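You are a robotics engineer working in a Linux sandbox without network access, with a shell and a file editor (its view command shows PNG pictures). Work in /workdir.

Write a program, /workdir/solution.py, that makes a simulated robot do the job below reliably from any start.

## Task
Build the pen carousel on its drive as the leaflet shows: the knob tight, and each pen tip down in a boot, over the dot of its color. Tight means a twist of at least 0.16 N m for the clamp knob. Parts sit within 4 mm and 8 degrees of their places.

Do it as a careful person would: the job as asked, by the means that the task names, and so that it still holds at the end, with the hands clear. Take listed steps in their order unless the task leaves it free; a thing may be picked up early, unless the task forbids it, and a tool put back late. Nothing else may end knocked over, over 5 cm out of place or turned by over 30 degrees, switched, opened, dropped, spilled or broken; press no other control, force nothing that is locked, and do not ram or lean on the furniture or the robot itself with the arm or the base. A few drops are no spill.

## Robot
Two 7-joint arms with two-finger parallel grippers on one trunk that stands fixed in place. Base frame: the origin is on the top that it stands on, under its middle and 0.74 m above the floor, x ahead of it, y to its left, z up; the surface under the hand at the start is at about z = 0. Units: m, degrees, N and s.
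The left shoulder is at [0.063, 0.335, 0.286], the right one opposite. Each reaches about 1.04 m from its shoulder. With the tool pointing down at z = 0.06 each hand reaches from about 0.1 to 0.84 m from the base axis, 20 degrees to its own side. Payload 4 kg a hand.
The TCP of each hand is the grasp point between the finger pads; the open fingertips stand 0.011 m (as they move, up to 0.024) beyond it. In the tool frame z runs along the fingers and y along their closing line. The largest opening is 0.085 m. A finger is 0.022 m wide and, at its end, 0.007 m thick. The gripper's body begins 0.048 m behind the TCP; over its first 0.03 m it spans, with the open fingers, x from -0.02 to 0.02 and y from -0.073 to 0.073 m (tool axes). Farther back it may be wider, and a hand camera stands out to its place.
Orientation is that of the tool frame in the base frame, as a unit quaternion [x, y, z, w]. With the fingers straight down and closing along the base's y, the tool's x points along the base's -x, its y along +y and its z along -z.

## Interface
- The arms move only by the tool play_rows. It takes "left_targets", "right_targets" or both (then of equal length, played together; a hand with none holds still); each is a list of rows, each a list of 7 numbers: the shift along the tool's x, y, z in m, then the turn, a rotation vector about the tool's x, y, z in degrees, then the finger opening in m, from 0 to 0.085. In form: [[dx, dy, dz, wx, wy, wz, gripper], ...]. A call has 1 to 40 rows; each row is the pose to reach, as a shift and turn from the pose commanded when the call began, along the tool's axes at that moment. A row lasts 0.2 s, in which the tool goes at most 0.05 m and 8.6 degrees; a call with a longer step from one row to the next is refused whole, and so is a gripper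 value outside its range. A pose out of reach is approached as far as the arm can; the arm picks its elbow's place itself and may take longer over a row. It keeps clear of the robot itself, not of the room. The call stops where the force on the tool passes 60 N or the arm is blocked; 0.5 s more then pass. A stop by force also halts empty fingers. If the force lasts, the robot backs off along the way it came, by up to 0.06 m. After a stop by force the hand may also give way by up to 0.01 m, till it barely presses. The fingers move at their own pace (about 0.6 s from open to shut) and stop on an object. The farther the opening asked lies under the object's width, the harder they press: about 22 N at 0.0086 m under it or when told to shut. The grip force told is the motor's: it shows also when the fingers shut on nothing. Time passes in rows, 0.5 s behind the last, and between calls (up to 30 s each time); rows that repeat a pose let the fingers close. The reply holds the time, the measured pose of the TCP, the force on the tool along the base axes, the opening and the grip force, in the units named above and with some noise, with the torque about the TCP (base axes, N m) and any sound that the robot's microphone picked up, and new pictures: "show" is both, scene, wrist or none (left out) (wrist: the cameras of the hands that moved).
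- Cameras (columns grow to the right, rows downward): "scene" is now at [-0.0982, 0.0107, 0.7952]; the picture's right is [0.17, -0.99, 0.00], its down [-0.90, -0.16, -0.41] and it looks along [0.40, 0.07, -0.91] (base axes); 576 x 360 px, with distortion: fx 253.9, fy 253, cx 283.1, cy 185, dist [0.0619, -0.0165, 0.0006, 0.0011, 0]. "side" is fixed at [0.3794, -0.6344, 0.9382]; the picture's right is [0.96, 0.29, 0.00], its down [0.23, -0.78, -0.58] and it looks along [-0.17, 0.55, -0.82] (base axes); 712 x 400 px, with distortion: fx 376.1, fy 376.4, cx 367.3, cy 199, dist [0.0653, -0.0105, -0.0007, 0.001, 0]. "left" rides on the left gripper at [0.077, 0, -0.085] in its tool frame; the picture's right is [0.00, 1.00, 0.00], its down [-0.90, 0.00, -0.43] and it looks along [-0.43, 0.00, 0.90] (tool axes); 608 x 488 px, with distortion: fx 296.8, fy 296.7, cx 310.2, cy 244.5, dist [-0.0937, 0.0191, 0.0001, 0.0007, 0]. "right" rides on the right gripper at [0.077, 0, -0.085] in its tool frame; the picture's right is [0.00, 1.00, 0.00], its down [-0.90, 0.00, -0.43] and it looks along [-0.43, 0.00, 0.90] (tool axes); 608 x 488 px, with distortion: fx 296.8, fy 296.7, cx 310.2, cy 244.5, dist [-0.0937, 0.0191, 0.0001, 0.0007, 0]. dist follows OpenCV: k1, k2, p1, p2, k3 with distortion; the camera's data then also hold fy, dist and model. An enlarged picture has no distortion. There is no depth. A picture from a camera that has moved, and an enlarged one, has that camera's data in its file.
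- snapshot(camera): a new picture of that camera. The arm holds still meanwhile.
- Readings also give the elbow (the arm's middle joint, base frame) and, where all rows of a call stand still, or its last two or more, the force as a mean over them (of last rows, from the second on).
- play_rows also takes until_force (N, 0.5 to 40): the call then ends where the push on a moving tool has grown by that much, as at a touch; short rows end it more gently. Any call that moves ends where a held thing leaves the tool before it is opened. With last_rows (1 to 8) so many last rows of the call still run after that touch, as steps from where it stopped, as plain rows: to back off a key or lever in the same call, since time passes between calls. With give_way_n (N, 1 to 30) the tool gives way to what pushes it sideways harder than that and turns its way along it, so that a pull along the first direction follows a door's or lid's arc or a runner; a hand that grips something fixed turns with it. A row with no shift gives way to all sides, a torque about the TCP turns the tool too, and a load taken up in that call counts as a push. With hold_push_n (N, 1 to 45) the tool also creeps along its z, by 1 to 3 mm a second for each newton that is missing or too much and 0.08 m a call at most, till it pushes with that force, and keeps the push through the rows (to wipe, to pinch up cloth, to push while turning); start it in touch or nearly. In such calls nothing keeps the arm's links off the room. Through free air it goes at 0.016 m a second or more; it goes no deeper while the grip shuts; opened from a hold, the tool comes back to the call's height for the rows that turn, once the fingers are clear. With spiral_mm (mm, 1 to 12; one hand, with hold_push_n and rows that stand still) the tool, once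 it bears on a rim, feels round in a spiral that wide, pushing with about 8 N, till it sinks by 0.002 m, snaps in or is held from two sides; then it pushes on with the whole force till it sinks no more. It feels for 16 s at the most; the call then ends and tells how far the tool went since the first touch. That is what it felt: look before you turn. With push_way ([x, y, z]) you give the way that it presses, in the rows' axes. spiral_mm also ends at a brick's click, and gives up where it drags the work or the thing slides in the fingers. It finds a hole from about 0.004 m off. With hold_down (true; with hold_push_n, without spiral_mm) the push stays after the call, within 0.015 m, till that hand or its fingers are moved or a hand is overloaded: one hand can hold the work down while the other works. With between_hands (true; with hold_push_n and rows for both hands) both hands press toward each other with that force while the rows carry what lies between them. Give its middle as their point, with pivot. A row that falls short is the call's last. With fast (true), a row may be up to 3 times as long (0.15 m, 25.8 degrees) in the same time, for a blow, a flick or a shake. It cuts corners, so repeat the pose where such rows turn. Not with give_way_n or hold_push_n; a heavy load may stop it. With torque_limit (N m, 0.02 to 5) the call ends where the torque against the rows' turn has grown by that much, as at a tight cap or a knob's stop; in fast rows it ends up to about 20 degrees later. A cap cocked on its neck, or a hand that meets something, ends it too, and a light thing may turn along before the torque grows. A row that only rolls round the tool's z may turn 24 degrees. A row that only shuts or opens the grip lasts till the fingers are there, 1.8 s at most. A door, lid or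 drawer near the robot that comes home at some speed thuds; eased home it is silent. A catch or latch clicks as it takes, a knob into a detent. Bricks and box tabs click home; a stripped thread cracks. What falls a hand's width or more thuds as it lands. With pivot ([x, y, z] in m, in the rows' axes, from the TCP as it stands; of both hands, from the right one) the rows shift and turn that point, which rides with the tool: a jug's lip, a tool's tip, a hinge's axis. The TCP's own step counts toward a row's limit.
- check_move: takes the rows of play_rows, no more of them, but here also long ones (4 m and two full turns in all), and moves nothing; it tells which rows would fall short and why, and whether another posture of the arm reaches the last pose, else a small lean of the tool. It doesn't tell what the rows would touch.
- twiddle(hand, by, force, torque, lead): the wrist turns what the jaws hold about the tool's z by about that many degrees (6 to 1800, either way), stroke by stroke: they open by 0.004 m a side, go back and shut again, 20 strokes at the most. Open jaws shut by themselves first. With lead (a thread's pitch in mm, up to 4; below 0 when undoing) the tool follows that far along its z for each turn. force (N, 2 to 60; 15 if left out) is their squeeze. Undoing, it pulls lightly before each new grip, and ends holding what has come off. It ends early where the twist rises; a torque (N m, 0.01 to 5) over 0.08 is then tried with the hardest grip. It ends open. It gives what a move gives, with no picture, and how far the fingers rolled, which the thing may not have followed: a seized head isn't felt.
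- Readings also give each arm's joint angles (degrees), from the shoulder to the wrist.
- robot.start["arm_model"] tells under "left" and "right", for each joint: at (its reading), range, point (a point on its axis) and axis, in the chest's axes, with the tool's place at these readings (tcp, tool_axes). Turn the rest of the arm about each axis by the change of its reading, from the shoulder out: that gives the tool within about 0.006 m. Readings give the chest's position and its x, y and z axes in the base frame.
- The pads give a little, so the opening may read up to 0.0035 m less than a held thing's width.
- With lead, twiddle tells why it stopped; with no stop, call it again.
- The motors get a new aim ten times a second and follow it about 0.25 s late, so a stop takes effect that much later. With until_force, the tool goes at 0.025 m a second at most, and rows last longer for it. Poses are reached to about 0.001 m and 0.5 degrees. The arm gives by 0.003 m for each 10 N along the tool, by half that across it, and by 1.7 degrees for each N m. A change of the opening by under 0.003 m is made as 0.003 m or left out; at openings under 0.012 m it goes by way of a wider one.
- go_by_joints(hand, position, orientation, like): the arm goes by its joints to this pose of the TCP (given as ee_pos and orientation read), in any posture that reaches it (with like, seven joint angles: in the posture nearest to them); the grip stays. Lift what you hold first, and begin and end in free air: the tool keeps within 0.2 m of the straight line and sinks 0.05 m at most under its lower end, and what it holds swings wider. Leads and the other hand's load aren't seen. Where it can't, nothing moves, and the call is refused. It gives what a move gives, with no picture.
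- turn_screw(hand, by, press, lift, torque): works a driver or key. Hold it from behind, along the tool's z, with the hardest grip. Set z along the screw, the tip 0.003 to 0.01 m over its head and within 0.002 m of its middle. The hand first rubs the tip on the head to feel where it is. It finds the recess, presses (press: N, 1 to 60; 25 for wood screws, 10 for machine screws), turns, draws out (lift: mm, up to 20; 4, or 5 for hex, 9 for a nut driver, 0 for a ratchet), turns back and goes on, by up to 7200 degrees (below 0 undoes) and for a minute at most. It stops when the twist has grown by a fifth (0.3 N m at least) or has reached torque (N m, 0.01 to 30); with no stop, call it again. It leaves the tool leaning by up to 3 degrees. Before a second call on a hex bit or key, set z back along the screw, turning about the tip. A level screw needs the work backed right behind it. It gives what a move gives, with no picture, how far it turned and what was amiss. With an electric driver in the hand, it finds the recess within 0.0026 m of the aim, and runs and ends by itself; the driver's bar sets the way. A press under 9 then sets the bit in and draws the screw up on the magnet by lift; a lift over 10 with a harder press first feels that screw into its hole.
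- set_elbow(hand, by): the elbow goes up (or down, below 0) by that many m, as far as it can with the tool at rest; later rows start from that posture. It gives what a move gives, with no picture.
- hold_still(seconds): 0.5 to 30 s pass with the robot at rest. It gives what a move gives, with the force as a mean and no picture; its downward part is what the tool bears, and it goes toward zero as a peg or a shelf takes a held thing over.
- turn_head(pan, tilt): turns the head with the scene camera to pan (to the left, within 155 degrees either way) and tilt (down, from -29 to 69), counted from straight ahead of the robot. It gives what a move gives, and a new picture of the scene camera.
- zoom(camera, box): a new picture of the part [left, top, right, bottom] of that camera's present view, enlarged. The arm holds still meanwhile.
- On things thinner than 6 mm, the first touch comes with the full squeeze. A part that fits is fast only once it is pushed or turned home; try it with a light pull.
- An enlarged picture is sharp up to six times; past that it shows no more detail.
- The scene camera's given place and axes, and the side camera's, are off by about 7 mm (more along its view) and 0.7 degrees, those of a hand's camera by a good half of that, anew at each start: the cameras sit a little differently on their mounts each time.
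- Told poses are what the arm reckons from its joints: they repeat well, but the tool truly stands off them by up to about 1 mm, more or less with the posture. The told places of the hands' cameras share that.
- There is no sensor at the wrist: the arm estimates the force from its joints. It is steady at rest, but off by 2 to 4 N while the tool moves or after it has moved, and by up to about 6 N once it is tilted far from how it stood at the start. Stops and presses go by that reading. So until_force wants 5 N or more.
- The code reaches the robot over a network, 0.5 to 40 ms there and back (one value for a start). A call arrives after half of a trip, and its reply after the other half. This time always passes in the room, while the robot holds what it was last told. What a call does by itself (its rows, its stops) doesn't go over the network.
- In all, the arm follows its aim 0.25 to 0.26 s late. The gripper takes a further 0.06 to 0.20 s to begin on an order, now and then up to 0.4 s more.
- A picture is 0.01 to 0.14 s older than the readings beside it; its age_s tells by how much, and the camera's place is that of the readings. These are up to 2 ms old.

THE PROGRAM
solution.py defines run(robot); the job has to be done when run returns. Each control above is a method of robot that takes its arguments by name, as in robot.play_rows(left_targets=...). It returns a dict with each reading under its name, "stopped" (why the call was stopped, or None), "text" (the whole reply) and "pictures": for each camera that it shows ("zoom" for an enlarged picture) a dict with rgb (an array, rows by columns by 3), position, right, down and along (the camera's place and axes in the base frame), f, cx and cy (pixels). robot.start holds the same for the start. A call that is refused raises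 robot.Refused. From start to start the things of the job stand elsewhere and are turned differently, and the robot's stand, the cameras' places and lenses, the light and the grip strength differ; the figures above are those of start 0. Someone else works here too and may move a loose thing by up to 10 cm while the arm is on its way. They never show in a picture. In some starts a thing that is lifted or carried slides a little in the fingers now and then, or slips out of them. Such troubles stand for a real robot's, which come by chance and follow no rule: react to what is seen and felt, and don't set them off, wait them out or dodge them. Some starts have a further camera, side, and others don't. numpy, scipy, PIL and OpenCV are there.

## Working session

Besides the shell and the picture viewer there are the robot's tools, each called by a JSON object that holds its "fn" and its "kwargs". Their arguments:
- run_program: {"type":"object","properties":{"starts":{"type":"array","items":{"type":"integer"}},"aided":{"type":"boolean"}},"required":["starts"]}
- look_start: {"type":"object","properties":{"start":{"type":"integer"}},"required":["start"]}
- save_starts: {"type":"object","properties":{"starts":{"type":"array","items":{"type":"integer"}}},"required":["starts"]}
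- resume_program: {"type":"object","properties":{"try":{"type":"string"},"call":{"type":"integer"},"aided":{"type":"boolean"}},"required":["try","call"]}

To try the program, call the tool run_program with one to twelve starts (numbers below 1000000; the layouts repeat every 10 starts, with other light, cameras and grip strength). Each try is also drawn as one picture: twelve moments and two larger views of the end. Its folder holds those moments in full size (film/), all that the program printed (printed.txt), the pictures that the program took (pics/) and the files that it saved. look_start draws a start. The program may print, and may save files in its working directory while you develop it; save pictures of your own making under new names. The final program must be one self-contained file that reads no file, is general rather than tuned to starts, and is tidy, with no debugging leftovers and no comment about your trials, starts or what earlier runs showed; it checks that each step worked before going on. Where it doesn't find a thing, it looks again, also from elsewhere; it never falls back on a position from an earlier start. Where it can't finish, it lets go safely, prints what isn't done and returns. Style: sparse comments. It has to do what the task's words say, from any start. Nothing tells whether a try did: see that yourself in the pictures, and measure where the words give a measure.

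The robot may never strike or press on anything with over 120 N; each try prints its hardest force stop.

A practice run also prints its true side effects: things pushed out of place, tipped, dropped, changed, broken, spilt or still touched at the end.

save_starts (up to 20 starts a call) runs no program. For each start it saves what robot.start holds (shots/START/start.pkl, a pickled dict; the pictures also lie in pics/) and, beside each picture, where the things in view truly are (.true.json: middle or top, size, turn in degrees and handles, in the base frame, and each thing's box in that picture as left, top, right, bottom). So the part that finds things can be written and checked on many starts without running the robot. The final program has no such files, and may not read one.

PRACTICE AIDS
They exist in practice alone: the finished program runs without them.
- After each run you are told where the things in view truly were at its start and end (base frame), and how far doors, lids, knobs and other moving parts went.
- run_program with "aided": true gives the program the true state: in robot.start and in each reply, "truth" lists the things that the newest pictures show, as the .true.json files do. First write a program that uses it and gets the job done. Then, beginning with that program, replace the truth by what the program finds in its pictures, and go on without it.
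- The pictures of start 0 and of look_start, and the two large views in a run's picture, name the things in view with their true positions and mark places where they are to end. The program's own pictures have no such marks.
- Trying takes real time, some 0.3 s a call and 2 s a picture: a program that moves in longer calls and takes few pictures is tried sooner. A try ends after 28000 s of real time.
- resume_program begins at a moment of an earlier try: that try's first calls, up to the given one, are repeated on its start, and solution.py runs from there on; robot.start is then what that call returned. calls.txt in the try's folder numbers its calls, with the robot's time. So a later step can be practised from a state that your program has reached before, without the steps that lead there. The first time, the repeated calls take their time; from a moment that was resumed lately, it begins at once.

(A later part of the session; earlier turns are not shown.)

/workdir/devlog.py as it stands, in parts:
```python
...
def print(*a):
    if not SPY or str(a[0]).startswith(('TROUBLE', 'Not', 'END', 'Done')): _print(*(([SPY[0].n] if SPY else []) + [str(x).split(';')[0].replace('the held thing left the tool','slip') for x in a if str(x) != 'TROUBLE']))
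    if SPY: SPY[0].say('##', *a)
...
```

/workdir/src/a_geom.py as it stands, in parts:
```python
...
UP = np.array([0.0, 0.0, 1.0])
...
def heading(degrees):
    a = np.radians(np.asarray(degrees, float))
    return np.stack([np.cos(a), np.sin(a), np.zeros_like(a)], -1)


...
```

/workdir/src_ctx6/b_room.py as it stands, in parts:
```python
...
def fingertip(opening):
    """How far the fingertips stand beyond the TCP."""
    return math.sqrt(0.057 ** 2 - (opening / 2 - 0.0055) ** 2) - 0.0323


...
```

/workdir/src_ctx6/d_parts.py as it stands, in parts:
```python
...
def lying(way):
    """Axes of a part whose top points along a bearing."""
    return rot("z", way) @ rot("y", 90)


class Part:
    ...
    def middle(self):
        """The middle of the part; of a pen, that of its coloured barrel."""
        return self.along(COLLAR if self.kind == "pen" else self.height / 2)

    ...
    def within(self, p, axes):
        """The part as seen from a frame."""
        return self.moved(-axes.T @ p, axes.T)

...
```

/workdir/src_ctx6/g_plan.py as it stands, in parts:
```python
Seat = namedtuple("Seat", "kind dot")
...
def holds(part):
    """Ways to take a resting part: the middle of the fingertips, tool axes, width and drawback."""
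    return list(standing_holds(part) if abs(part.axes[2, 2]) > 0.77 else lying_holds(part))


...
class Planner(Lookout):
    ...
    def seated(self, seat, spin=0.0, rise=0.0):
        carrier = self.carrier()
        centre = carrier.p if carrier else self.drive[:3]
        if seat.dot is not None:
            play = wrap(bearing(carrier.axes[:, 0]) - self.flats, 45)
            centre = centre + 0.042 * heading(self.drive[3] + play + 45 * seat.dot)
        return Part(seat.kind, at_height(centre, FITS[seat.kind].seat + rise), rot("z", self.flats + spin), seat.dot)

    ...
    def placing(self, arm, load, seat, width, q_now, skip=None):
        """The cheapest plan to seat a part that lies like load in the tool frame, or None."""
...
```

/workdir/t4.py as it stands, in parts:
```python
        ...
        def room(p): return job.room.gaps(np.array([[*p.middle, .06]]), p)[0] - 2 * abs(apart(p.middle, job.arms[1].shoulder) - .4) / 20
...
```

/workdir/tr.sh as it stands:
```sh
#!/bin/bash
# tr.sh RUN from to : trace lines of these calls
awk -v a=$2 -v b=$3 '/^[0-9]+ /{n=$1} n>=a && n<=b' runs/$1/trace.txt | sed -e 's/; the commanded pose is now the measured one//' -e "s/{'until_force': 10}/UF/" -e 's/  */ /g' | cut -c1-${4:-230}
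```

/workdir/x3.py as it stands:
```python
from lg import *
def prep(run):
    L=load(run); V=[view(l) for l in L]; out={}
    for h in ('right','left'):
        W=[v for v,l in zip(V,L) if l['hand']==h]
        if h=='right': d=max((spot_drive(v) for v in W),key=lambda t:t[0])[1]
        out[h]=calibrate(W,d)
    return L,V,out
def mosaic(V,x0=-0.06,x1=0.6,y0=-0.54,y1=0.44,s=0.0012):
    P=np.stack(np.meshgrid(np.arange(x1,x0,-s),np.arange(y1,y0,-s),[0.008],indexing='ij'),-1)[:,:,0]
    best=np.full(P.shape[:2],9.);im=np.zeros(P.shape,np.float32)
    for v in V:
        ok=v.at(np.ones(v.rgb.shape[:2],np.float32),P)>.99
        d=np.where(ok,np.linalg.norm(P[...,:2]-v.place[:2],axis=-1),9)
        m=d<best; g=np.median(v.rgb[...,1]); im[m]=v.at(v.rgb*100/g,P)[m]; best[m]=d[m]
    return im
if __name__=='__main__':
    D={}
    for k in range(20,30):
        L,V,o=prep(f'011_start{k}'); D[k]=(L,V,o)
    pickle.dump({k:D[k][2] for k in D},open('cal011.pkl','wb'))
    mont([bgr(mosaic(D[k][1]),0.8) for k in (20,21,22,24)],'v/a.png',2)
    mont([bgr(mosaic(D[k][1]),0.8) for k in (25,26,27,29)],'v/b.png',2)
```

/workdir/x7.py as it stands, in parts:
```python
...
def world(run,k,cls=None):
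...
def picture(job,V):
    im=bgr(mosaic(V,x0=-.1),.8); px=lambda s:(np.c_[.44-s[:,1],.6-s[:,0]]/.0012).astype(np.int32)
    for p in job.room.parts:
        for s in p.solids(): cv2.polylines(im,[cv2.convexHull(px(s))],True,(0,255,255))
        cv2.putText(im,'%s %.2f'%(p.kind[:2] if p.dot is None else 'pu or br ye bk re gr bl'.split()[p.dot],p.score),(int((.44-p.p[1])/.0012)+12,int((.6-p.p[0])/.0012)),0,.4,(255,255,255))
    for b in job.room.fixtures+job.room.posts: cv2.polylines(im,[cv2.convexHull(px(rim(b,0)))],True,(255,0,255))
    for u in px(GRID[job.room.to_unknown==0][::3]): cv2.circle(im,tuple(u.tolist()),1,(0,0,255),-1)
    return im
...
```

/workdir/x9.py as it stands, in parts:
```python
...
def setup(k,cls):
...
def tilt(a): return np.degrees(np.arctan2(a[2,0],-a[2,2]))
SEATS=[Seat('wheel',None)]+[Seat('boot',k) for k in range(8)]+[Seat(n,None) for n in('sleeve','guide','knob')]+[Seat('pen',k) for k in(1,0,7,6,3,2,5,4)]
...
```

{"fn": "run_program", "kwargs": {"starts": [84,90,91,92,93,95,96,97,98,99], "aided": true}}

```text
start 84: the program ran to its end; ended at 1164 s after 526 calls; force stops 0; side effects: none; picture: runs/027_start84/film.png
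truly, at the start (base frame, m): carousel wheel middle [0.352, 0.257, 0.012], turned 7.0 degrees; rubber boot middle [0.402, 0.028, 0.01], turned -6.0 degrees; rubber boot middle [0.142, 0.118, 0.01], turned -35.0 degrees; rubber boot middle [0.408, 0.118, 0.01], turned 2.0 degrees; rubber boot middle [0.183, -0.086, 0.01], turned -161.0 degrees; rubber boot middle [0.374, -0.215, 0.01], turned -140.0 degrees; rubber boot middle [0.338, 0.091, 0.01], turned 144.0 degrees; rubber boot middle [0.265, 0.092, 0.01], turned -130.0 degrees; rubber boot middle [0.339, 0.139, 0.01], turned 11.0 degrees; spacer sleeve middle [0.496, -0.04, 0.009], turned 176.0 degrees; pen guide middle [0.374, -0.329, 0.01], turned 172.0 degrees; black plotter pen middle [0.487, -0.227, 0.008], turned -127.0 degrees; red plotter pen middle [0.209, -0.213, 0.008], turned 120.0 degrees; green plotter pen middle [0.154, -0.302, 0.008], turned 94.0 degrees; blue plotter pen middle [0.133, -0.015, 0.008], turned 148.0 degrees; purple plotter pen middle [0.33, -0.42, 0.008], turned 87.0 degrees
truly, at the end (base frame, m): carousel wheel middle [0.316, -0.075, 0.041], turned 0.0 degrees; rubber boot middle [0.274, -0.075, 0.043], turned -8.0 degrees; rubber boot middle [0.346, -0.045, 0.043], turned -65.0 degrees; rubber boot middle [0.345, -0.105, 0.043], turned 17.0 degrees; rubber boot middle [0.286, -0.045, 0.043], turned -161.0 degrees; rubber boot middle [0.316, -0.033, 0.043], turned -79.0 degrees; rubber boot middle [0.286, -0.105, 0.043], turned 99.0 degrees; rubber boot middle [0.316, -0.117, 0.043], turned -129.0 degrees; rubber boot middle [0.358, -0.075, 0.043], turned -33.0 degrees; spacer sleeve middle [0.315, -0.075, 0.062], turned -141.0 degrees; pen guide middle [0.316, -0.075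, 0.08], turned 179.0 degrees; black plotter pen middle [0.274, -0.075, 0.07], turned -47.0 degrees; red plotter pen middle [0.285, -0.105, 0.07], turned 103.0 degrees; green plotter pen middle [0.315, -0.117, 0.07], turned -167.0 degrees; blue plotter pen middle [0.345, -0.105, 0.07], turned -151.0 degrees; purple plotter pen middle [0.357, -0.076, 0.07], turned -170.0 degrees
353 stopped (right hand): slip
368 stopped in row 5 (right hand): slip
486 stopped in row 5 (right hand): slip
521 Done: the carousel is built and the knob is tight.

start 90: the program ran to its end; ended at 1339 s after 508 calls; force stops 0; side effects: none; picture: runs/027_start90/film.png
truly, at the start (base frame, m): carousel wheel middle [0.402, 0.28, 0.012], turned -96.0 degrees; rubber boot middle [0.392, -0.106, 0.01], turned -179.0 degrees; rubber boot middle [0.278, 0.223, 0.01], turned 129.0 degrees; rubber boot middle [0.204, 0.172, 0.01], turned 59.0 degrees; rubber boot middle [0.088, 0.145, 0.01], turned 167.0 degrees; rubber boot middle [0.504, -0.044, 0.01], turned -12.0 degrees; rubber boot middle [0.363, 0.143, 0.01], turned -75.0 degrees; rubber boot middle [0.26, 0.283, 0.01], turned -19.0 degrees; rubber boot middle [0.205, 0.334, 0.01], turned 7.0 degrees; spacer sleeve middle [0.408, -0.165, 0.009], turned -179.0 degrees; pen guide middle [0.502, -0.292, 0.01], turned 74.0 degrees; black plotter pen middle [0.303, -0.112, 0.007], turned -82.0 degrees; red plotter pen middle [0.095, -0.148, 0.008], turned 164.0 degrees; green plotter pen middle [0.293, -0.089, 0.007], turned -123.0 degrees; blue plotter pen middle [0.215, 0.068, 0.008], turned 151.0 degrees; purple plotter pen middle [0.141, 0.033, 0.008], turned 95.0 degrees
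truly, at the end (base frame, m): carousel wheel middle [0.316, 0.025, 0.041], turned 180.0 degrees; rubber boot middle [0.287, 0.055, 0.043], turned -133.0 degrees; rubber boot middle [0.346, 0.055, 0.043], turned 145.0 degrees; rubber boot middle [0.316, 0.067, 0.043], turned 43.0 degrees; rubber boot middle [0.316, -0.017, 0.043], turned 108.0 degrees; rubber boot middle [0.274, 0.025, 0.043], turned 33.0 degrees; rubber boot middle [0.286, -0.004, 0.043], turned -104.0 degrees; rubber boot middle [0.358, 0.025, 0.043], turned -7.0 degrees; rubber boot middle [0.346, -0.004, 0.043], turned 51.0 degrees; spacer sleeve middle [0.316, 0.026, 0.062], turned -133.0 degrees; pen guide middle [0.316, 0.025, 0.08], turned 88.0 degrees; black plotter pen middle [0.274, 0.026, 0.07], turned 141.0 degrees; red plotter pen middle [0.286, -0.003, 0.07], turned 47.0 degrees; green plotter pen middle [0.314, -0.017, 0.07], turned -21.0 degrees; blue plotter pen middle [0.345, -0.006, 0.07], turned 153.0 degrees; purple plotter pen middle [0.358, 0.023, 0.07], turned -163.0 degrees
364 the fingers didn't get the green pen
502 Done: the carousel is built and the knob is tight.

start 91: the program ran to its end; ended at 1385 s after 1017 calls; force stops 0; side effects: none; picture: runs/027_start91/film.png
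truly, at the start (base frame, m): carousel wheel middle [0.416, 0.243, 0.012], turned -17.0 degrees; rubber boot middle [0.169, 0.156, 0.01], turned -105.0 degrees; rubber boot middle [0.112, 0.211, 0.01], turned -127.0 degrees; rubber boot middle [0.383, 0.049, 0.01], turned 162.0 degrees; rubber boot middle [0.209, 0.309, 0.01], turned 144.0 degrees; rubber boot middle [0.281, -0.126, 0.01], turned 162.0 degrees; rubber boot middle [0.358, 0.393, 0.01], turned 50.0 degrees; rubber boot middle [0.244, 0.217, 0.01], turned 157.0 degrees; rubber boot middle [0.111, 0.066, 0.01], turned -14.0 degrees; spacer sleeve middle [0.411, 0.005, 0.009], turned -43.0 degrees; pen guide middle [0.237, -0.404, 0.01], turned 131.0 degrees; black plotter pen middle [0.155, -0.094, 0.008], turned 88.0 degrees; red plotter pen middle [0.319, -0.243, 0.008], turned -88.0 degrees; green plotter pen middle [0.012, -0.219, 0.008], turned 154.0 degrees; blue plotter pen middle [0.401, -0.041, 0.008], turned -98.0 degrees; purple plotter pen middle [0.289, -0.188, 0.008], turned -59.0 degrees
truly, at the end (base frame, m): carousel wheel middle [0.266, 0.025, 0.041], turned -90.0 degrees; rubber boot middle [0.236, -0.004, 0.043], turned -90.0 degrees; rubber boot middle [0.266, -0.017, 0.043], turned -169.0 degrees; rubber boot middle [0.237, 0.055, 0.043], turned -169.0 degrees; rubber boot middle [0.296, -0.004, 0.043], turned 174.0 degrees; rubber boot middle [0.267, 0.067, 0.043], turned -124.0 degrees; rubber boot middle [0.308, 0.025, 0.043], turned -85.0 degrees; rubber boot middle [0.296, 0.055, 0.043], turned 157.0 degrees; rubber boot middle [0.224, 0.025, 0.043], turned -43.0 degrees; spacer sleeve middle [0.266, 0.025, 0.062], turned -28.0 degrees; pen guide middle [0.266, 0.025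, 0.08], turned -89.0 degrees; black plotter pen middle [0.223, 0.024, 0.07], turned 102.0 degrees; red plotter pen middle [0.237, -0.006, 0.07], turned 170.0 degrees; green plotter pen middle [0.267, -0.017, 0.07], turned -108.0 degrees; blue plotter pen middle [0.296, -0.004, 0.07], turned 63.0 degrees; purple plotter pen middle [0.308, 0.025, 0.07], turned -71.0 degrees
274 stopped (left hand): slip
444 the left arm has no free way
661 Done: the carousel is built and the knob is tight.

start 92: the program ran to its end; ended at 1206 s after 526 calls; force stops 0; side effects: none; picture: runs/027_start92/film.png
truly, at the start (base frame, m): carousel wheel middle [0.418, 0.095, 0.012], turned 53.0 degrees; rubber boot middle [0.321, 0.219, 0.01], turned -48.0 degrees; rubber boot middle [0.466, -0.138, 0.01], turned -119.0 degrees; rubber boot middle [0.12, 0.231, 0.01], turned 18.0 degrees; rubber boot middle [0.131, 0.032, 0.01], turned -72.0 degrees; rubber boot middle [0.362, 0.27, 0.01], turned -86.0 degrees; rubber boot middle [0.185, -0.185, 0.01], turned 38.0 degrees; rubber boot middle [0.216, 0.107, 0.01], turned -110.0 degrees; rubber boot middle [0.21, 0.048, 0.01], turned -127.0 degrees; spacer sleeve middle [0.018, -0.201, 0.009], turned 18.0 degrees; pen guide middle [0.321, -0.263, 0.01], turned -179.0 degrees; black plotter pen middle [0.37, -0.159, 0.008], turned -32.0 degrees; red plotter pen middle [0.405, -0.083, 0.008], turned -122.0 degrees; green plotter pen middle [0.176, -0.099, 0.008], turned -15.0 degrees; blue plotter pen middle [0.387, -0.358, 0.008], turned -118.0 degrees; purple plotter pen middle [0.342, -0.447, 0.008], turned 165.0 degrees
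truly, at the end (base frame, m): carousel wheel middle [0.266, -0.075, 0.041], turned -1.0 degrees; rubber boot middle [0.296, -0.046, 0.043], turned -80.0 degrees; rubber boot middle [0.265, -0.117, 0.043], turned -43.0 degrees; rubber boot middle [0.295, -0.105, 0.043], turned -12.0 degrees; rubber boot middle [0.224, -0.074, 0.043], turned -32.0 degrees; rubber boot middle [0.308, -0.076, 0.043], turned -101.0 degrees; rubber boot middle [0.236, -0.104, 0.043], turned 85.0 degrees; rubber boot middle [0.267, -0.033, 0.043], turned -139.0 degrees; rubber boot middle [0.237, -0.045, 0.043], turned -110.0 degrees; spacer sleeve middle [0.266, -0.075, 0.062], turned 79.0 degrees; pen guide middle [0.266, -0.075, 0.08], turned -92.0 degrees; black plotter pen middle [0.224, -0.073, 0.07], turned -22.0 degrees; red plotter pen middle [0.235, -0.103, 0.07], turned 49.0 degrees; green plotter pen middle [0.264, -0.117, 0.07], turned -110.0 degrees; blue plotter pen middle [0.295, -0.106, 0.07], turned -172.0 degrees; purple plotter pen middle [0.308, -0.077, 0.07], turned -172.0 degrees
523 Done: the carousel is built and the knob is tight.

start 93: the program ran to its end; ended at 984 s after 419 calls; force stops 0; side effects: none; picture: runs/027_start93/film.png
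truly, at the start (base frame, m): carousel wheel middle [0.405, 0.199, 0.012], turned 120.0 degrees; rubber boot middle [0.205, -0.071, 0.01], turned -69.0 degrees; rubber boot middle [0.301, 0.347, 0.01], turned 62.0 degrees; rubber boot middle [0.361, 0.085, 0.01], turned -155.0 degrees; rubber boot middle [0.199, 0.152, 0.01], turned 98.0 degrees; rubber boot middle [0.177, 0.023, 0.01], turned 50.0 degrees; rubber boot middle [0.522, -0.124, 0.01], turned 162.0 degrees; rubber boot middle [0.406, 0.086, 0.01], turned 79.0 degrees; rubber boot middle [0.175, -0.034, 0.01], turned 33.0 degrees; spacer sleeve middle [0.17, -0.339, 0.009], turned -120.0 degrees; pen guide middle [0.464, -0.334, 0.01], turned 136.0 degrees; black plotter pen middle [0.475, -0.042, 0.008], turned 96.0 degrees; red plotter pen middle [0.358, -0.173, 0.008], turned -1.0 degrees; green plotter pen middle [0.322, -0.387, 0.008], turned 129.0 degrees; blue plotter pen middle [0.134, -0.126, 0.008], turned 174.0 degrees; purple plotter pen middle [0.21, -0.416, 0.008], turned 90.0 degrees
truly, at the end (base frame, m): carousel wheel middle [0.316, -0.025, 0.041], turned 90.0 degrees; rubber boot middle [0.286, 0.005, 0.043], turned -54.0 degrees; rubber boot middle [0.358, -0.025, 0.043], turned 62.0 degrees; rubber boot middle [0.316, -0.067, 0.043], turned -141.0 degrees; rubber boot middle [0.345, 0.005, 0.043], turned 86.0 degrees; rubber boot middle [0.286, -0.054, 0.043], turned 6.0 degrees; rubber boot middle [0.316, 0.017, 0.043], turned 131.0 degrees; rubber boot middle [0.345, -0.054, 0.043], turned 131.0 degrees; rubber boot middle [0.274, -0.025, 0.043], turned 19.0 degrees; spacer sleeve middle [0.316, -0.025, 0.062], turned -119.0 degrees; pen guide middle [0.316, -0.025, 0.08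], turned 178.0 degrees; black plotter pen middle [0.274, -0.023, 0.07], turned -157.0 degrees; red plotter pen middle [0.285, -0.054, 0.07], turned 44.0 degrees; green plotter pen middle [0.315, -0.067, 0.07], turned -165.0 degrees; blue plotter pen middle [0.345, -0.055, 0.07], turned -152.0 degrees; purple plotter pen middle [0.358, -0.026, 0.07], turned -169.0 degrees
417 Done: the carousel is built and the knob is tight.

start 95: the program ran to its end; ended at 1303 s after 575 calls; force stops 0; side effects: none; picture: runs/027_start95/film.png
truly, at the start (base frame, m): carousel wheel middle [0.341, 0.339, 0.012], turned -149.0 degrees; rubber boot middle [0.452, 0.002, 0.01], turned 173.0 degrees; rubber boot middle [0.459, 0.09, 0.01], turned 163.0 degrees; rubber boot middle [0.168, 0.005, 0.01], turned -9.0 degrees; rubber boot middle [0.386, 0.098, 0.01], turned 28.0 degrees; rubber boot middle [0.292, 0.111, 0.01], turned 165.0 degrees; rubber boot middle [0.522, -0.039, 0.01], turned 159.0 degrees; rubber boot middle [0.435, -0.039, 0.01], turned 3.0 degrees; rubber boot middle [0.149, 0.223, 0.01], turned 70.0 degrees; spacer sleeve middle [0.199, -0.166, 0.009], turned 119.0 degrees; pen guide middle [0.403, -0.289, 0.01], turned -28.0 degrees; black plotter pen middle [0.391, -0.174, 0.008], turned 132.0 degrees; red plotter pen middle [0.209, -0.317, 0.008], turned 8.0 degrees; green plotter pen middle [0.122, -0.021, 0.008], turned -15.0 degrees; blue plotter pen middle [0.134, -0.232, 0.008], turned -35.0 degrees; purple plotter pen middle [0.43, -0.43, 0.008], turned -147.0 degrees
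truly, at the end (base frame, m): carousel wheel middle [0.316, -0.025, 0.041], turned 89.0 degrees; rubber boot middle [0.274, -0.024, 0.043], turned 157.0 degrees; rubber boot middle [0.317, 0.017, 0.043], turned 161.0 degrees; rubber boot middle [0.287, 0.005, 0.043], turned 21.0 degrees; rubber boot middle [0.346, 0.004, 0.043], turned -3.0 degrees; rubber boot middle [0.358, -0.025, 0.043], turned 136.0 degrees; rubber boot middle [0.345, -0.055, 0.043], turned -36.0 degrees; rubber boot middle [0.286, -0.054, 0.043], turned 4.0 degrees; rubber boot middle [0.315, -0.067, 0.043], turned 24.0 degrees; spacer sleeve middle [0.316, -0.025, 0.062], turned 159.0 degrees; pen guide middle [0.316, -0.025, 0.08], turned 0.0 degrees; black plotter pen middle [0.274, -0.025, 0.07], turned 102.0 degrees; red plotter pen middle [0.287, -0.055, 0.07], turned 157.0 degrees; green plotter pen middle [0.316, -0.067, 0.07], turned -139.0 degrees; blue plotter pen middle [0.346, -0.055, 0.07], turned 177.0 degrees; purple plotter pen middle [0.358, -0.025, 0.07], turned -15.0 degrees
471 stopped in row 4 (left hand): slip
524 the pen slipped out
560 Done: the carousel is built and the knob is tight.

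start 96: the program ran to its end; ended at 1200 s after 509 calls; force stops 0; side effects: none; picture: runs/027_start96/film.png
truly, at the start (base frame, m): carousel wheel middle [0.072, 0.164, 0.012], turned -149.0 degrees; rubber boot middle [0.477, -0.162, 0.01], turned 3.0 degrees; rubber boot middle [0.336, 0.13, 0.01], turned 59.0 degrees; rubber boot middle [0.455, 0.221, 0.01], turned 32.0 degrees; rubber boot middle [0.415, 0.115, 0.01], turned 111.0 degrees; rubber boot middle [0.339, -0.295, 0.01], turned -8.0 degrees; rubber boot middle [0.252, 0.111, 0.01], turned -81.0 degrees; rubber boot middle [0.238, 0.172, 0.01], turned -88.0 degrees; rubber boot middle [0.198, -0.013, 0.01], turned -164.0 degrees; spacer sleeve middle [0.382, 0.011, 0.009], turned -56.0 degrees; pen guide middle [0.407, -0.461, 0.01], turned 65.0 degrees; black plotter pen middle [0.336, -0.248, 0.008], turned -73.0 degrees; red plotter pen middle [0.462, -0.091, 0.008], turned 71.0 degrees; green plotter pen middle [0.223, -0.488, 0.007], turned -92.0 degrees; blue plotter pen middle [0.203, 0.039, 0.008], turned 44.0 degrees; purple plotter pen middle [0.479, -0.275, 0.008], turned -28.0 degrees
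truly, at the end (base frame, m): carousel wheel middle [0.316, -0.125, 0.041], turned 89.0 degrees; rubber boot middle [0.346, -0.096, 0.043], turned 18.0 degrees; rubber boot middle [0.315, -0.167, 0.043], turned 57.0 degrees; rubber boot middle [0.287, -0.095, 0.043], turned 17.0 degrees; rubber boot middle [0.286, -0.154, 0.043], turned 140.0 degrees; rubber boot middle [0.358, -0.126, 0.043], turned 7.0 degrees; rubber boot middle [0.346, -0.155, 0.043], turned -149.0 degrees; rubber boot middle [0.274, -0.125, 0.043], turned -103.0 degrees; rubber boot middle [0.317, -0.083, 0.043], turned -164.0 degrees; spacer sleeve middle [0.316, -0.126, 0.062], turned -55.0 degrees; pen guide middle [0.316, -0.125, 0.08], turned 179.0 degrees; black plotter pen middle [0.274, -0.125, 0.07], turned -170.0 degrees; red plotter pen middle [0.286, -0.154, 0.07], turned 41.0 degrees; green plotter pen middle [0.315, -0.167, 0.07], turned -108.0 degrees; blue plotter pen middle [0.345, -0.155, 0.07], turned -178.0 degrees; purple plotter pen middle [0.358, -0.125, 0.07], turned -164.0 degrees
47 stopped in row 5 (right hand): slip
124 the fingers didn't get the boot
129 the boot isn't where it was
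443 stopped (right hand): slip
508 Done: the carousel is built and the knob is tight.

start 97: the program ran to its end; ended at 1945 s after 807 calls; force stops 0; side effects: none; picture: runs/027_start97/film.png
truly, at the start (base frame, m): carousel wheel middle [0.399, 0.086, 0.012], turned -165.0 degrees; rubber boot middle [0.253, 0.246, 0.01], turned 8.0 degrees; rubber boot middle [0.475, -0.06, 0.01], turned -89.0 degrees; rubber boot middle [0.235, 0.048, 0.01], turned 130.0 degrees; rubber boot middle [0.127, 0.039, 0.01], turned -14.0 degrees; rubber boot middle [0.415, -0.202, 0.01], turned 59.0 degrees; rubber boot middle [0.446, -0.022, 0.01], turned 20.0 degrees; rubber boot middle [0.305, 0.194, 0.01], turned -176.0 degrees; rubber boot middle [0.439, 0.222, 0.01], turned 179.0 degrees; spacer sleeve middle [0.345, -0.203, 0.009], turned 18.0 degrees; pen guide middle [0.348, -0.295, 0.01], turned 179.0 degrees; black plotter pen middle [0.379, -0.068, 0.008], turned 50.0 degrees; red plotter pen middle [0.135, -0.159, 0.008], turned 90.0 degrees; green plotter pen middle [0.124, -0.046, 0.008], turned 124.0 degrees; blue plotter pen middle [0.018, -0.103, 0.008], turned -58.0 degrees; purple plotter pen middle [0.184, -0.422, 0.007], turned 90.0 degrees
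truly, at the end (base frame, m): carousel wheel middle [0.266, -0.075, 0.041], turned 180.0 degrees; rubber boot middle [0.308, -0.075, 0.043], turned -97.0 degrees; rubber boot middle [0.296, -0.105, 0.043], turned 48.0 degrees; rubber boot middle [0.236, -0.045, 0.043], turned 144.0 degrees; rubber boot middle [0.224, -0.075, 0.043], turned 17.0 degrees; rubber boot middle [0.265, -0.117, 0.043], turned 105.0 degrees; rubber boot middle [0.236, -0.104, 0.043], turned 21.0 degrees; rubber boot middle [0.266, -0.033, 0.043], turned 65.0 degrees; rubber boot middle [0.295, -0.045, 0.043], turned 118.0 degrees; spacer sleeve middle [0.266, -0.075, 0.062], turned 35.0 degrees; pen guide middle [0.266, -0.075, 0.08], turned -91.0 degrees; black plotter pen middle [0.224, -0.075, 0.07], turned 42.0 degrees; red plotter pen middle [0.236, -0.104, 0.07], turned 42.0 degrees; green plotter pen middle [0.265, -0.117, 0.07], turned -124.0 degrees; blue plotter pen middle [0.295, -0.105, 0.07], turned 176.0 degrees; purple plotter pen middle [0.308, -0.076, 0.07], turned 27.0 degrees
431 the fingers met something at the orange pen
448 the fingers met something at the orange pen
453 the fingers met something at the orange pen
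472 the fingers met something at the orange pen
491 the fingers met something at the orange pen
510 the fingers met something at the orange pen
568 the fingers met something at the orange pen
573 the fingers met something at the orange pen
578 the fingers met something at the orange pen
795 Done: the carousel is built and the knob is tight.

start 98: the program ran to its end; ended at 1085 s after 486 calls; force stops 0; side effects: none; picture: runs/027_start98/film.png
truly, at the start (base frame, m): carousel wheel middle [0.392, 0.195, 0.012], turned 167.0 degrees; rubber boot middle [0.25, 0.142, 0.01], turned -14.0 degrees; rubber boot middle [0.287, 0.295, 0.01], turned -151.0 degrees; rubber boot middle [0.151, 0.227, 0.01], turned 110.0 degrees; rubber boot middle [0.092, 0.125, 0.01], turned -53.0 degrees; rubber boot middle [0.182, -0.047, 0.01], turned 15.0 degrees; rubber boot middle [0.547, 0.161, 0.01], turned 64.0 degrees; rubber boot middle [0.395, 0.049, 0.01], turned 84.0 degrees; rubber boot middle [0.297, 0.074, 0.01], turned 3.0 degrees; spacer sleeve middle [0.525, 0.068, 0.009], turned -142.0 degrees; pen guide middle [0.404, -0.296, 0.01], turned 5.0 degrees; black plotter pen middle [0.25, -0.436, 0.008], turned 79.0 degrees; red plotter pen middle [0.161, -0.111, 0.008], turned -8.0 degrees; green plotter pen middle [0.421, -0.437, 0.008], turned 157.0 degrees; blue plotter pen middle [0.514, -0.277, 0.008], turned -176.0 degrees; purple plotter pen middle [0.097, -0.215, 0.008], turned 92.0 degrees
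truly, at the end (base frame, m): carousel wheel middle [0.316, -0.075, 0.041], turned 88.0 degrees; rubber boot middle [0.317, -0.033, 0.043], turned -118.0 degrees; rubber boot middle [0.358, -0.076, 0.043], turned -139.0 degrees; rubber boot middle [0.345, -0.106, 0.043], turned 94.0 degrees; rubber boot middle [0.287, -0.044, 0.043], turned -159.0 degrees; rubber boot middle [0.274, -0.074, 0.043], turned 14.0 degrees; rubber boot middle [0.346, -0.046, 0.043], turned 64.0 degrees; rubber boot middle [0.286, -0.104, 0.043], turned 97.0 degrees; rubber boot middle [0.315, -0.117, 0.043], turned 7.0 degrees; spacer sleeve middle [0.316, -0.075, 0.062], turned -172.0 degrees; pen guide middle [0.316, -0.075, 0.08], turned 92.0 degrees; black plotter pen middle [0.274, -0.076, 0.07], turned -165.0 degrees; red plotter pen middle [0.287, -0.105, 0.07], turned 18.0 degrees; green plotter pen middle [0.317, -0.117, 0.07], turned 159.0 degrees; blue plotter pen middle [0.346, -0.104, 0.07], turned -137.0 degrees; purple plotter pen middle [0.358, -0.074, 0.07], turned -148.0 degrees
485 Done: the carousel is built and the knob is tight.

start 99: the program ran to its end; ended at 2935 s after 1241 calls; force stops 0; side effects: none; picture: runs/027_start99/film.png
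truly, at the start (base frame, m): carousel wheel middle [0.466, 0.274, 0.012], turned -86.0 degrees; rubber boot middle [0.253, 0.186, 0.01], turned -47.0 degrees; rubber boot middle [0.433, 0.078, 0.01], turned -55.0 degrees; rubber boot middle [0.353, 0.104, 0.01], turned 38.0 degrees; rubber boot middle [0.295, 0.3, 0.01], turned 9.0 degrees; rubber boot middle [0.287, -0.126, 0.01], turned 14.0 degrees; rubber boot middle [0.358, -0.177, 0.01], turned -98.0 degrees; rubber boot middle [0.213, 0.114, 0.01], turned -35.0 degrees; rubber boot middle [0.201, 0.016, 0.01], turned 41.0 degrees; spacer sleeve middle [0.42, 0.157, 0.009], turned -129.0 degrees; pen guide middle [0.452, -0.418, 0.01], turned -63.0 degrees; black plotter pen middle [0.212, -0.374, 0.008], turned -74.0 degrees; red plotter pen middle [0.374, -0.124, 0.008], turned 52.0 degrees; green plotter pen middle [0.409, -0.073, 0.008], turned 154.0 degrees; blue plotter pen middle [0.481, -0.131, 0.008], turned -21.0 degrees; purple plotter pen middle [0.136, -0.219, 0.008], turned -90.0 degrees
truly, at the end (base frame, m): carousel wheel middle [0.316, -0.025, 0.041], turned 180.0 degrees; rubber boot middle [0.346, 0.004, 0.043], turned -49.0 degrees; rubber boot middle [0.286, -0.055, 0.043], turned -84.0 degrees; rubber boot middle [0.316, -0.067, 0.043], turned 53.0 degrees; rubber boot middle [0.358, -0.025, 0.043], turned 8.0 degrees; rubber boot middle [0.287, 0.005, 0.043], turned 88.0 degrees; rubber boot middle [0.317, 0.017, 0.043], turned -24.0 degrees; rubber boot middle [0.346, -0.055, 0.043], turned -36.0 degrees; rubber boot middle [0.274, -0.025, 0.043], turned 86.0 degrees; spacer sleeve middle [0.316, -0.025, 0.062], turned -143.0 degrees; pen guide middle [0.316, -0.025, 0.08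], turned -2.0 degrees; black plotter pen middle [0.212, -0.374, 0.008], turned -74.0 degrees; red plotter pen middle [0.374, -0.124, 0.008], turned 52.0 degrees; green plotter pen middle [0.314, -0.067, 0.07], turned 69.0 degrees; blue plotter pen middle [0.345, -0.056, 0.07], turned -180.0 degrees; purple plotter pen middle [0.358, -0.027, 0.07], turned 172.0 degrees
1100 Not done (the pen doesn't go in). Left to do: fit the brown pen, fit the red pen, fit the black pen.
```

```bash
cd /workdir; grep "^##" runs/027_start99/trace.txt | grep -n -A70 "take pen 3" | grep -v -E "colour|track" | sed -e 's/  */ /g' -e "s/Seat(kind=//" | cut -c1-130 | sed -n 1,48p
```

```text
136:## take pen 3 left cost 1.3 [0.1588 0.1188 0.0082] 0.012 0.024 -45
137-## load pen [1.7951 0.156 1.2871] 0.89 [ 0.2951 -3.8751 0.1535] 0.97
138-## pen [ 1.9762 -0.1756 1.4654] [ 2.9842 -3.7527 -3.3347] 0.93
139-## carrier [-0.0645 -0.0843 0.0123] -2.0 0.60
140-## seat 'pen', dot=3) fall 2.7 cost 0.2 [-0.0407 -0.3018 -0.2631]
141-## confirm pen [ 0.5446 0.1467 -0.115 ] 0.9
144-## take pen 2 right cost 4.2 [ 0.4287 -0.0181 0.0082] 0.012 0.024 0
145-## lay [ 0.45 -0.24 0.0089] cost 4.2
148-## take pen 2 right cost 4.0 [ 0.4498 -0.2389 0.0082] 0.0164 0.0284 0
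149-## lay [ 0.45 -0.24 0.0089] cost 4.1
152-## take pen 2 right cost 4.0 [ 0.4511 -0.2393 0.0082] 0.0164 0.0284 0
153-## lay [ 0.45 -0.24 0.0089] cost 4.0
156-## take pen 2 right cost 4.0 [ 0.4488 -0.2411 0.0082] 0.0164 0.0284 0
157-## lay [ 0.45 -0.24 0.0089] cost 4.0
160-## take pen 2 right cost 4.0 [ 0.4505 -0.2396 0.0082] 0.0164 0.0284 0
161-## lay [ 0.45 -0.24 0.0089] cost 4.0
164-## take pen 2 right cost 4.0 [ 0.4512 -0.2402 0.0082] 0.0164 0.0284 0
165-## lay [ 0.45 -0.24 0.0089] cost 4.0
168-## take pen 2 right cost 4.0 [ 0.4503 -0.2395 0.0082] 0.0164 0.0284 0
169-## lay [ 0.45 -0.24 0.0089] cost 4.0
172-## take pen 2 right cost 4.0 [ 0.4541 -0.238 0.0082] 0.0164 0.0284 0
173-## lay [ 0.45 -0.24 0.0089] cost 4.0
176-## take pen 2 right cost 4.0 [ 0.4512 -0.2402 0.0082] 0.0164 0.0284 0
177-## lay [ 0.45 -0.24 0.0089] cost 4.0
180-## take pen 2 right cost 4.0 [ 0.4509 -0.2395 0.0082] 0.0164 0.0284 0
181-## lay [ 0.45 -0.24 0.0089] cost 4.0
184-## take pen 2 right cost 4.0 [ 0.4509 -0.2388 0.0082] 0.0164 0.0284 0
185-## lay [ 0.45 -0.24 0.0089] cost 4.0
188-## take pen 2 right cost 4.0 [ 0.4484 -0.242 0.0082] 0.0164 0.0284 0
189-## lay [ 0.45 -0.24 0.0089] cost 4.0
192-## take pen 2 right cost 4.0 [ 0.4507 -0.2393 0.0082] 0.0164 0.0284 0
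193-## lay [ 0.45 -0.24 0.0089] cost 4.0
196-## take pen 2 right cost 4.0 [ 0.4503 -0.2397 0.0082] 0.0164 0.0284 0
197-## lay [ 0.45 -0.24 0.0089] cost 4.0
200-## take pen 2 right cost 4.0 [ 0.4504 -0.2392 0.0082] 0.0164 0.0284 0
201-## lay [ 0.45 -0.24 0.009] cost 4.1
204-## take pen 2 right cost 4.0 [ 0.4476 -0.2415 0.0082] 0.0164 0.0284 0
205-## lay [ 0.45 -0.24 0.0089] cost 4.0
```

```bash
cd /workdir; grep -E "^## +(cal|confirm pen|carrier|take pen|knob|confirm (guide|knob))" runs/027_start99/trace.txt | sed -e 's/  */ /g' | cut -c1-110 | sed -n '1,2p;11,32p'; cat > p1.py <<'E'
from x9 import *
def built(k,play=0,offs={},dots=(1,0,7,6,3)):
    job=setup(k,Builder); job.room.parts=[]
    for seat in SEATS[:12]+[Seat('pen',d) for d in dots]:
        p=job.seated(seat,play*(seat.kind=='guide')); p.fitted=True
        if seat.kind=='knob': p.p[2]=.09
        if seat.kind=='pen': p.p=p.p+np.array([*offs.get(seat.dot,(0,0)),0])/1000
        job.room.parts.append(p)
    return job
def options(job,dot):
    pen=Part('pen',0.0082*UP-0.0275*heading(0),lying(0),dot); out=[]
    for tip,axes,width,draw in holds(pen):
        if abs(axes[2,1])>.01: continue
        load=pen.within(tip-fingertip(width)*axes[:,2],axes); best=[]
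        for arm in job.arms:
            pl=job.placing(arm,load,Seat('pen',dot),width,arm.q); best.append(pl.cost if pl else 99)
        if min(best)<99: out.append('%d/%.0f:%.1f,%.1f'%(tilt(axes),np.linalg.norm((tip-pen.p)[:2])*1000,*best))
    return ' '.join(out)
if __name__=='__main__':
    for play,offs in ((0,{}),(-2,{}),(-2,{3:(.5,.15),1:(-.5,.5)})):
        print(play,options(built(9,play,offs),2))
E
python p1.py
```

```text
## cal right [ 0.3172 -0.0251 0.0263 -0.0339] [-0.0023 -0.0016 -0.0044 -0.0012 0.0002 0.0029] 40 0.07
## cal left [ 0.3157 -0.0256 0.0263 -0.1202] [ 0.0006 -0.0006 -0.0035 -0.0092 -0.0007 0.0128] 39 0.09
## carrier [ 0.1558 -0.2538 -0.0604] -0.2 0.68
## carrier [-0.0967 -0.1847 0.0406] -0.4 0.39
## confirm guide [ 0.1028 0.236 -0.0519] 0.76
## carrier [ 0.0031 -0.2609 0.0015] -0.1 0.68
## confirm knob [ 0.6813 0.4048 -0.2821] 0.95
## knob [ 0.3172 -0.025 0.0897] 0.84 2
## take pen 7 right cost 1.0 [ 0.4805 -0.1366 0.0082] 0.012 0.024 57
## carrier [0.187 0.2267 0.214 ] 0.0 0.79
## confirm pen [ 0.0161 -0.675 -0.8603] 0.93
## take pen 1 right cost 4.3 [ 0.1572 -0.1168 0.0082] 0.012 0.024 -20
## take pen 1 left cost 1.6 [ 0.4207 -0.2984 0.0082] 0.012 0.024 45
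## carrier [-0.1392 0.0424 0.0626] -0.6 0.71
## confirm pen [ 0.6791 -0.118 -0.4334] 0.84
## take pen 0 left cost 4.5 [ 0.1295 -0.2192 0.0082] 0.0164 0.0284 -25
## take pen 0 left cost 2.6 [0.3925 0.1493 0.0082] 0.012 0.024 -45
## carrier [-0.3743 0.1927 0.0779] -1.1 0.72
## carrier [-0.2786 0.2816 0.066 ] -1.1 0.69
## confirm pen [ 0.0997 -0.1713 -0.0494] 0.83
## take pen 6 left cost 7.4 [ 0.4124 -0.0673 0.0082] 0.012 0.016 -20
## take pen 6 left cost 2.0 [0.4151 0.1506 0.0082] 0.012 0.024 -45
## carrier [-0.1477 0.4649 0.0864] -1.1 0.65
## confirm pen [-0.8307 -0.2261 -0.3073] 0.85
0 57/40:0.6,1.2 -57/40:0.9,1.7 45/44:0.5,99.0 -45/44:1.1,99.0 35/47:0.5,99.0 -35/47:1.5,99.0
-2 57/40:0.6,1.3 -57/40:0.9,1.8 45/44:0.5,99.0 -45/44:1.0,99.0 35/47:0.5,99.0 -35/47:1.3,99.0
-2 57/40:0.6,1.4 -57/40:0.9,2.0 45/44:0.6,99.0 -45/44:1.1,99.0 35/47:0.5,99.0 -35/47:1.5,99.0
```

```bash
cd /workdir; cat > p2.py <<'E'
from p1 import *
import x7
L,V,job=x7.world('027_start99',99,Builder)
print(job.drive,job.flats,job.room.wall,[(p.kind,p.dot,p.middle.round(2)) for p in job.room.parts if p.kind=='pen'])
pens=[p for p in job.room.parts if p.kind=='pen' and p.dot in (4,5)]
job.room.parts=[]
for seat in SEATS[:12]+[Seat('pen',d) for d in (7,1,0,6,3)]:
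    p=job.seated(seat,-2*(seat.kind=='guide')); p.fitted=True
    if seat.kind=='knob': p.p[2]=.09
    job.room.parts.append(p)
job.room.parts+=pens
for d in (2,4,5): print(d,options(job,d))
cv2.imwrite('v/a.png',x7.picture(job,V))
E
python p2.py | tail -4; ./tr.sh 027_start99 0 2000 150 | grep -A14 "take pen 2 right cost 4.0" | sed -n 1,16p
```

```text
[ 0.3172 -0.0251  0.0263 -0.0339] -0.03387766823300282 0.5840000000000012 [('pen', 0, array([ 0.13, -0.22,  0.01])), ('pen', 1, array([ 0.16, -0.12,  0.01])), ('pen', 7, array([ 0.48, -0.14,  0.01])), ('pen', 5, array([ 0.38, -0.13,  0.01])), ('pen', 3, array([0.16, 0.12, 0.01])), ('pen', 2, array([ 0.43, -0.02,  0.01])), ('pen', 4, array([ 0.21, -0.38,  0.01])), ('pen', 6, array([ 0.41, -0.07,  0.01]))]
2 57/40:0.6,1.3 -57/40:0.9,1.8 45/44:0.5,99.0 -45/44:1.0,99.0 35/47:0.5,99.0 -35/47:1.3,99.0
4 57/40:0.6,1.4 -57/40:1.5,1.4 45/44:0.7,1.3 -45/44:2.2,2.1 35/47:1.7,1.4 -35/47:99.0,2.2
5 57/40:0.6,0.8 -57/40:1.3,1.5 45/44:99.0,0.8 -45/44:99.0,2.9 35/47:2.0,1.2
## take pen 2 right cost 4.0 [ 0.4498 -0.2389 0.0082] 0.0164 0.0284 0
443 play r 995+1.8 [ 0.4494 -0.2381 0.0608] q [ 12 34 -2 114 2 33 105] F [-0.1, 1.2, 2.1] w 0.0283 0.1 (2, [1.0, 0.4, 50.0, 28.4]) 
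444 play r 997+2.1 [ 0.45 -0.2389 0.0259] q [ 12 38 -2 115 2 27 105] F [0.7, 1.2, 0.9] w 0.0283 0.0 (8, [0.0, 0.0, 35.0, 28.4]) UF 
445 play r 998+1.1 [ 0.45 -0.2389 0.0258] q [ 12 38 -2 115 2 27 105] F [0.7, 1.2, 1.0] w 0.0163 23.1 (1, [0.0, 0.0, 0.0, 8.4]) 
446 play r 1000+1.5 [ 0.4505 -0.239 0.0969] q [ 11 30 -3 112 2 39 105] F [-1.2, -0.1, 0.1] w 0.0163 22.7 (5, [0.0, 0.0, -70.0, 8.4]) 
## lay [ 0.45 -0.24 0.0089] cost 4.1
447 go_b r 1016+16.0 [ 0.4514 -0.2411 0.0961] q [ 7 31 -2 110 -7 41 116] F [-1.6, -0.4, 1.0] w 0.0163 22.4 
448 play r 1019+3.6 [ 0.4511 -0.2415 0.0261] q [ 6 39 -4 113 -7 30 117] F [-0.7, 0.5, 1.7] w 0.0163 22.5 (15, [-7.3, 0.0, 69.6, 8.4]) UF 
449 play r 1020+1.4 [ 0.4511 -0.2415 0.0263] q [ 6 39 -4 113 -7 30 117] F [-0.7, 0.4, 1.8] w 0.0239 0.0 (1, [0.0, 0.0, 0.0, 24.3]) 
450 play r 1022+1.1 [ 0.4511 -0.2417 0.0612] q [ 6 35 -4 112 -6 36 116] F [1.5, 0.0, 1.8] w 0.0239 0.2 (3, [3.7, 0.0, -34.8, 24.3]) 
451 play r 1023+1.0 [ 0.4552 -0.249 0.1115] q [ 6 29 -2 109 -6 44 117] F [-0.5, -1.0, 1.4] w 0.0239 0.1 (2, [-3.7, -0.0, -50.2, 24.3]) 
452 go_b r 1026+3.4 [ 0.45 -0.2401 0.1116] q [ 14 28 1 112 -1 41 108] F [-0.8, 0.6, 2.1] w 0.0239 0.0 
453 zoom r [224, 159, 402, 302] # 105
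## track pen [1.0773 0.7125 0. ] 0.95 0.95 
## colour 2 [2.7 0.67 0.07 1.05 0.58 1.21 2.48 4.52]
## take pen 2 right cost 4.0 [ 0.4511 -0.2393 0.0082] 0.0164 0.0284 0
```

```bash
cd /workdir; ./tr.sh 027_start97 420 600 190 | grep -E "^## (take|nudge|TROUB|lay)|UF|until" | sed -e 's/q \[[^]]*\]//' -e 's/## TROUBLE.*/   T/' -e 's/stopped in row/stop/' -e 's/(left hand)//' | cut -c1-150 | head -60; grep -c REFUSED runs/027_start91/trace.txt
```

```text
420 play r 1110+3.7 [ 0.3037 -0.0612 0.1068]  F [0.8, -0.1, -0.9] w 0.0118 15.7 (16, [59.0, 1.8, 54.0, 4.0]) UF 
## take pen 1 left cost 10.2 [ 0.1472 -0.3525 0.0082] 0.0164 0.0234 0
431 play l 1133+2.1 [ 0.1556 -0.3371 0.0451]  F [2.8, 0.7, -0.6] w 0.0232 0.1 (8, [0.0, -9.6, 33.6, 23.4]) UF 
   T
## nudge 1 left cost 9.5 [ 0.1479 -0.3541 0.0082] 0.005 [-0.0038 -0.0071 0. ] [ 0.1566 -0.3377 0.0332] -30
439 play l 1151+2.1 [ 0.1583 -0.3357 0.0345]  F [1.7, 4.0, 3.6] w 0.0 11.4 (8, [17.5, 0.0, 30.3, 0.0]) UF 
441 play l 1153+1.1 [ 0.1545 -0.3427 0.036 ]  F [2.5, 1.6, 5.3] w 0.0 11.2 (3, [-6.9, -0.0, 4.0, 0.0]) {'until_force': 15} 
## take pen 1 left cost 10.2 [ 0.1445 -0.3597 0.0082] 0.012 0.019 0
448 play l 1168+2.1 [ 0.1624 -0.3541 0.0373]  F [1.6, 3.7, -0.6] w 0.0186 0.0 (8, [0.0, -9.6, 33.6, 19.0]) UF 
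   T
## take pen 1 left cost 12.3 [ 0.1443 -0.3598 0.0082] 0.012 0.019 0
453 play l 1182+2.1 [ 0.1621 -0.355 0.0376]  F [1.0, 1.6, -0.3] w 0.0186 0.0 (8, [0.0, -9.6, 33.6, 19.0]) UF 
   T
## nudge 1 right cost 8.9 [ 0.1425 -0.3578 0.0082] 0.005 [0.0037 0.0071 0. ] [ 0.1448 -0.3796 0.0287] -30
461 play r 1202+2.1 [ 0.1445 -0.3794 0.0285]  F [2.1, 0.8, 2.7] w 0.0 16.5 (8, [17.5, 0.0, 30.3, 0.0]) UF 
463 play r 1203+1.1 [ 0.1484 -0.3731 0.029 ]  F [-0.3, -1.8, 1.7] w 0.0 16.4 (3, [-0.0, -8.0, 0.0, 0.0]) {'until_force': 15} 
## take pen 1 left cost 13.5 [ 0.1468 -0.3553 0.0082] 0.0164 0.0234 0
472 play l 1224+2.3 [ 0.1574 -0.3429 0.0425]  F [2.3, 1.5, -0.4] w 0.0228 0.1 (8, [0.0, -9.6, 33.6, 23.4]) UF 
   T
## nudge 1 right cost 10.7 [ 0.1466 -0.3564 0.0082] 0.01 [-0.0063 -0.0114 0. ] [ 0.1583 -0.3353 0.0316] 45
480 play r 1245+2.2 [ 0.1582 -0.3346 0.0319]  F [0.8, 0.7, -0.1] w 0.0 17.8 (8, [-24.7, 0.0, 24.7, 0.0]) UF 
482 play r 1247+1.5 [ 0.1526 -0.346 0.0326]  F [1.1, 1.9, 2.5] w 0.0 10.5 (5, [9.2, 0.0, 9.2, 0.0]) {'until_force': 15} 
## take pen 1 left cost 13.6 [ 0.1419 -0.3649 0.0082] 0.012 0.019 0
491 play l 1272+2.3 [ 0.1619 -0.3572 0.044 ]  F [1.7, 1.0, 0.2] w 0.0186 0.1 (8, [0.0, -9.6, 33.6, 19.0]) UF 
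   T
## nudge 1 right cost 9.5 [ 0.1401 -0.3629 0.0082] 0.01 [-0.0063 -0.0114 0. ] [ 0.1596 -0.3529 0.0332] -30
499 play r 1292+2.1 [ 0.1597 -0.3532 0.0327]  F [1.0, 1.1, 1.6] w 0.0 16.9 (8, [17.5, 0.0, 30.3, 0.0]) UF 
501 play r 1294+1.5 [ 0.1538 -0.364 0.033 ]  F [2.0, 0.5, 1.5] w 0.0 16.8 (5, [0.0, 13.0, -0.0, 0.0]) {'until_force': 15} 
## take pen 1 left cost 13.4 [ 0.136 -0.3744 0.0082] 0.012 0.019 0
510 play l 1317+2.3 [ 0.1634 -0.3716 0.0396]  F [0.6, 2.0, -0.6] w 0.0186 0.0 (8, [0.0, -9.6, 33.6, 19.0]) UF 
   T
## nudge 1 right cost 7.9 [ 0.1385 -0.3692 0.0082] 0.005 [0.0034 0.0072 0. ] [ 0.1258 -0.3962 0.0271] -45
519 play r 1347+2.1 [ 0.1256 -0.3969 0.0272]  F [2.0, -0.3, 3.2] w 0.0 17.1 (8, [24.7, 0.0, 24.7, 0.0]) UF 
521 play r 1348+1.1 [ 0.1288 -0.3892 0.0279]  F [1.2, -3.6, 4.3] w 0.0 11.2 (3, [-5.7, 0.0, 5.7, 0.0]) {'until_force': 15} 
## nudge 1 right cost 8.6 [ 0.1396 -0.3668 0.0082] 0.015 [0.008 0.0161 0. ] [ 0.1425 -0.3885 0.0287] -30
530 play r 1365+2.1 [ 0.1428 -0.3883 0.0286]  F [-0.7, 0.0, 2.3] w 0.0 17.1 (8, [17.5, 0.0, 30.3, 0.0]) UF 
532 play r 1368+1.7 [ 0.15 -0.3728 0.03 ]  F [-0.7, -4.2, 7.1] w 0.0 16.6 (6, [0.0, -18.0, -0.0, 0.0]) {'until_force': 15} 
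## nudge 1 right cost 8.9 [ 0.1418 -0.3541 0.0082] 0.015 [0.0043 0.0175 0. ] [ 0.1494 -0.3747 0.0287] -30
546 play r 1399+2.1 [ 0.1489 -0.3745 0.0287]  F [1.6, -0.5, 4.1] w 0.0 16.5 (8, [17.5, 0.0, 30.3, 0.0]) UF 
548 play r 1402+2.0 [ 0.1536 -0.3579 0.0309]  F [-0.5, -4.8, 7.6] w 0.0 17.0 (7, [0.0, -18.0, -0.0, 0.0]) {'until_force': 15} 
## take pen 1 left cost 10.8 [ 0.1462 -0.3358 0.0082] 0.012 0.016 0
568 play l 1450+2.1 [ 0.1628 -0.3273 0.0358]  F [1.0, 3.7, -0.7] w 0.016 0.1 (8, [0.0, -9.6, 33.6, 16.0]) UF 
   T
## take pen 1 left cost 12.8 [ 0.1462 -0.3358 0.0082] 0.012 0.016 0
573 play l 1462+2.1 [ 0.1632 -0.3269 0.0359]  F [1.4, 3.3, -1.1] w 0.016 0.2 (8, [0.0, -9.6, 33.6, 16.0]) UF 
   T
## take pen 1 left cost 14.8 [ 0.1463 -0.336 0.0082] 0.012 0.016 0
578 play l 1473+2.1 [ 0.163 -0.3267 0.0359]  F [-0.9, 0.8, 0.2] w 0.016 0.1 (8, [0.0, -9.6, 33.6, 16.0]) UF 
   T
## take pen 1 left cost 10.5 [ 0.1467 -0.3285 0.0082] 0.012 0.019 0
583 play l 1484+2.1 [ 0.1624 -0.3236 0.0304]  F [-0.6, 2.6, -2.3] w 0.0186 0.1 (8, [0.0, -9.6, 33.6, 19.0]) UF 
## lay [0.42 0.09 0.0089] cost 1.3
588 play l 1494+3.5 [0.4211 0.1073 0.0317]  F [1.0, 1.4, 2.1] w 0.016 20.6 (15, [7.3, 0.0, 69.6, 4.0]) UF 
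## take pen 1 left cost 0.8 [0.4241 0.0919 0.0082] 0.012 0.024 45
596 play l 1507+2.1 [0.4251 0.0679 0.0268]  F [3.8, 2.0, -3.7] w 0.0239 0.1 (8, [-24.7, 0.0, 24.7, 24.0]) UF 
355
```

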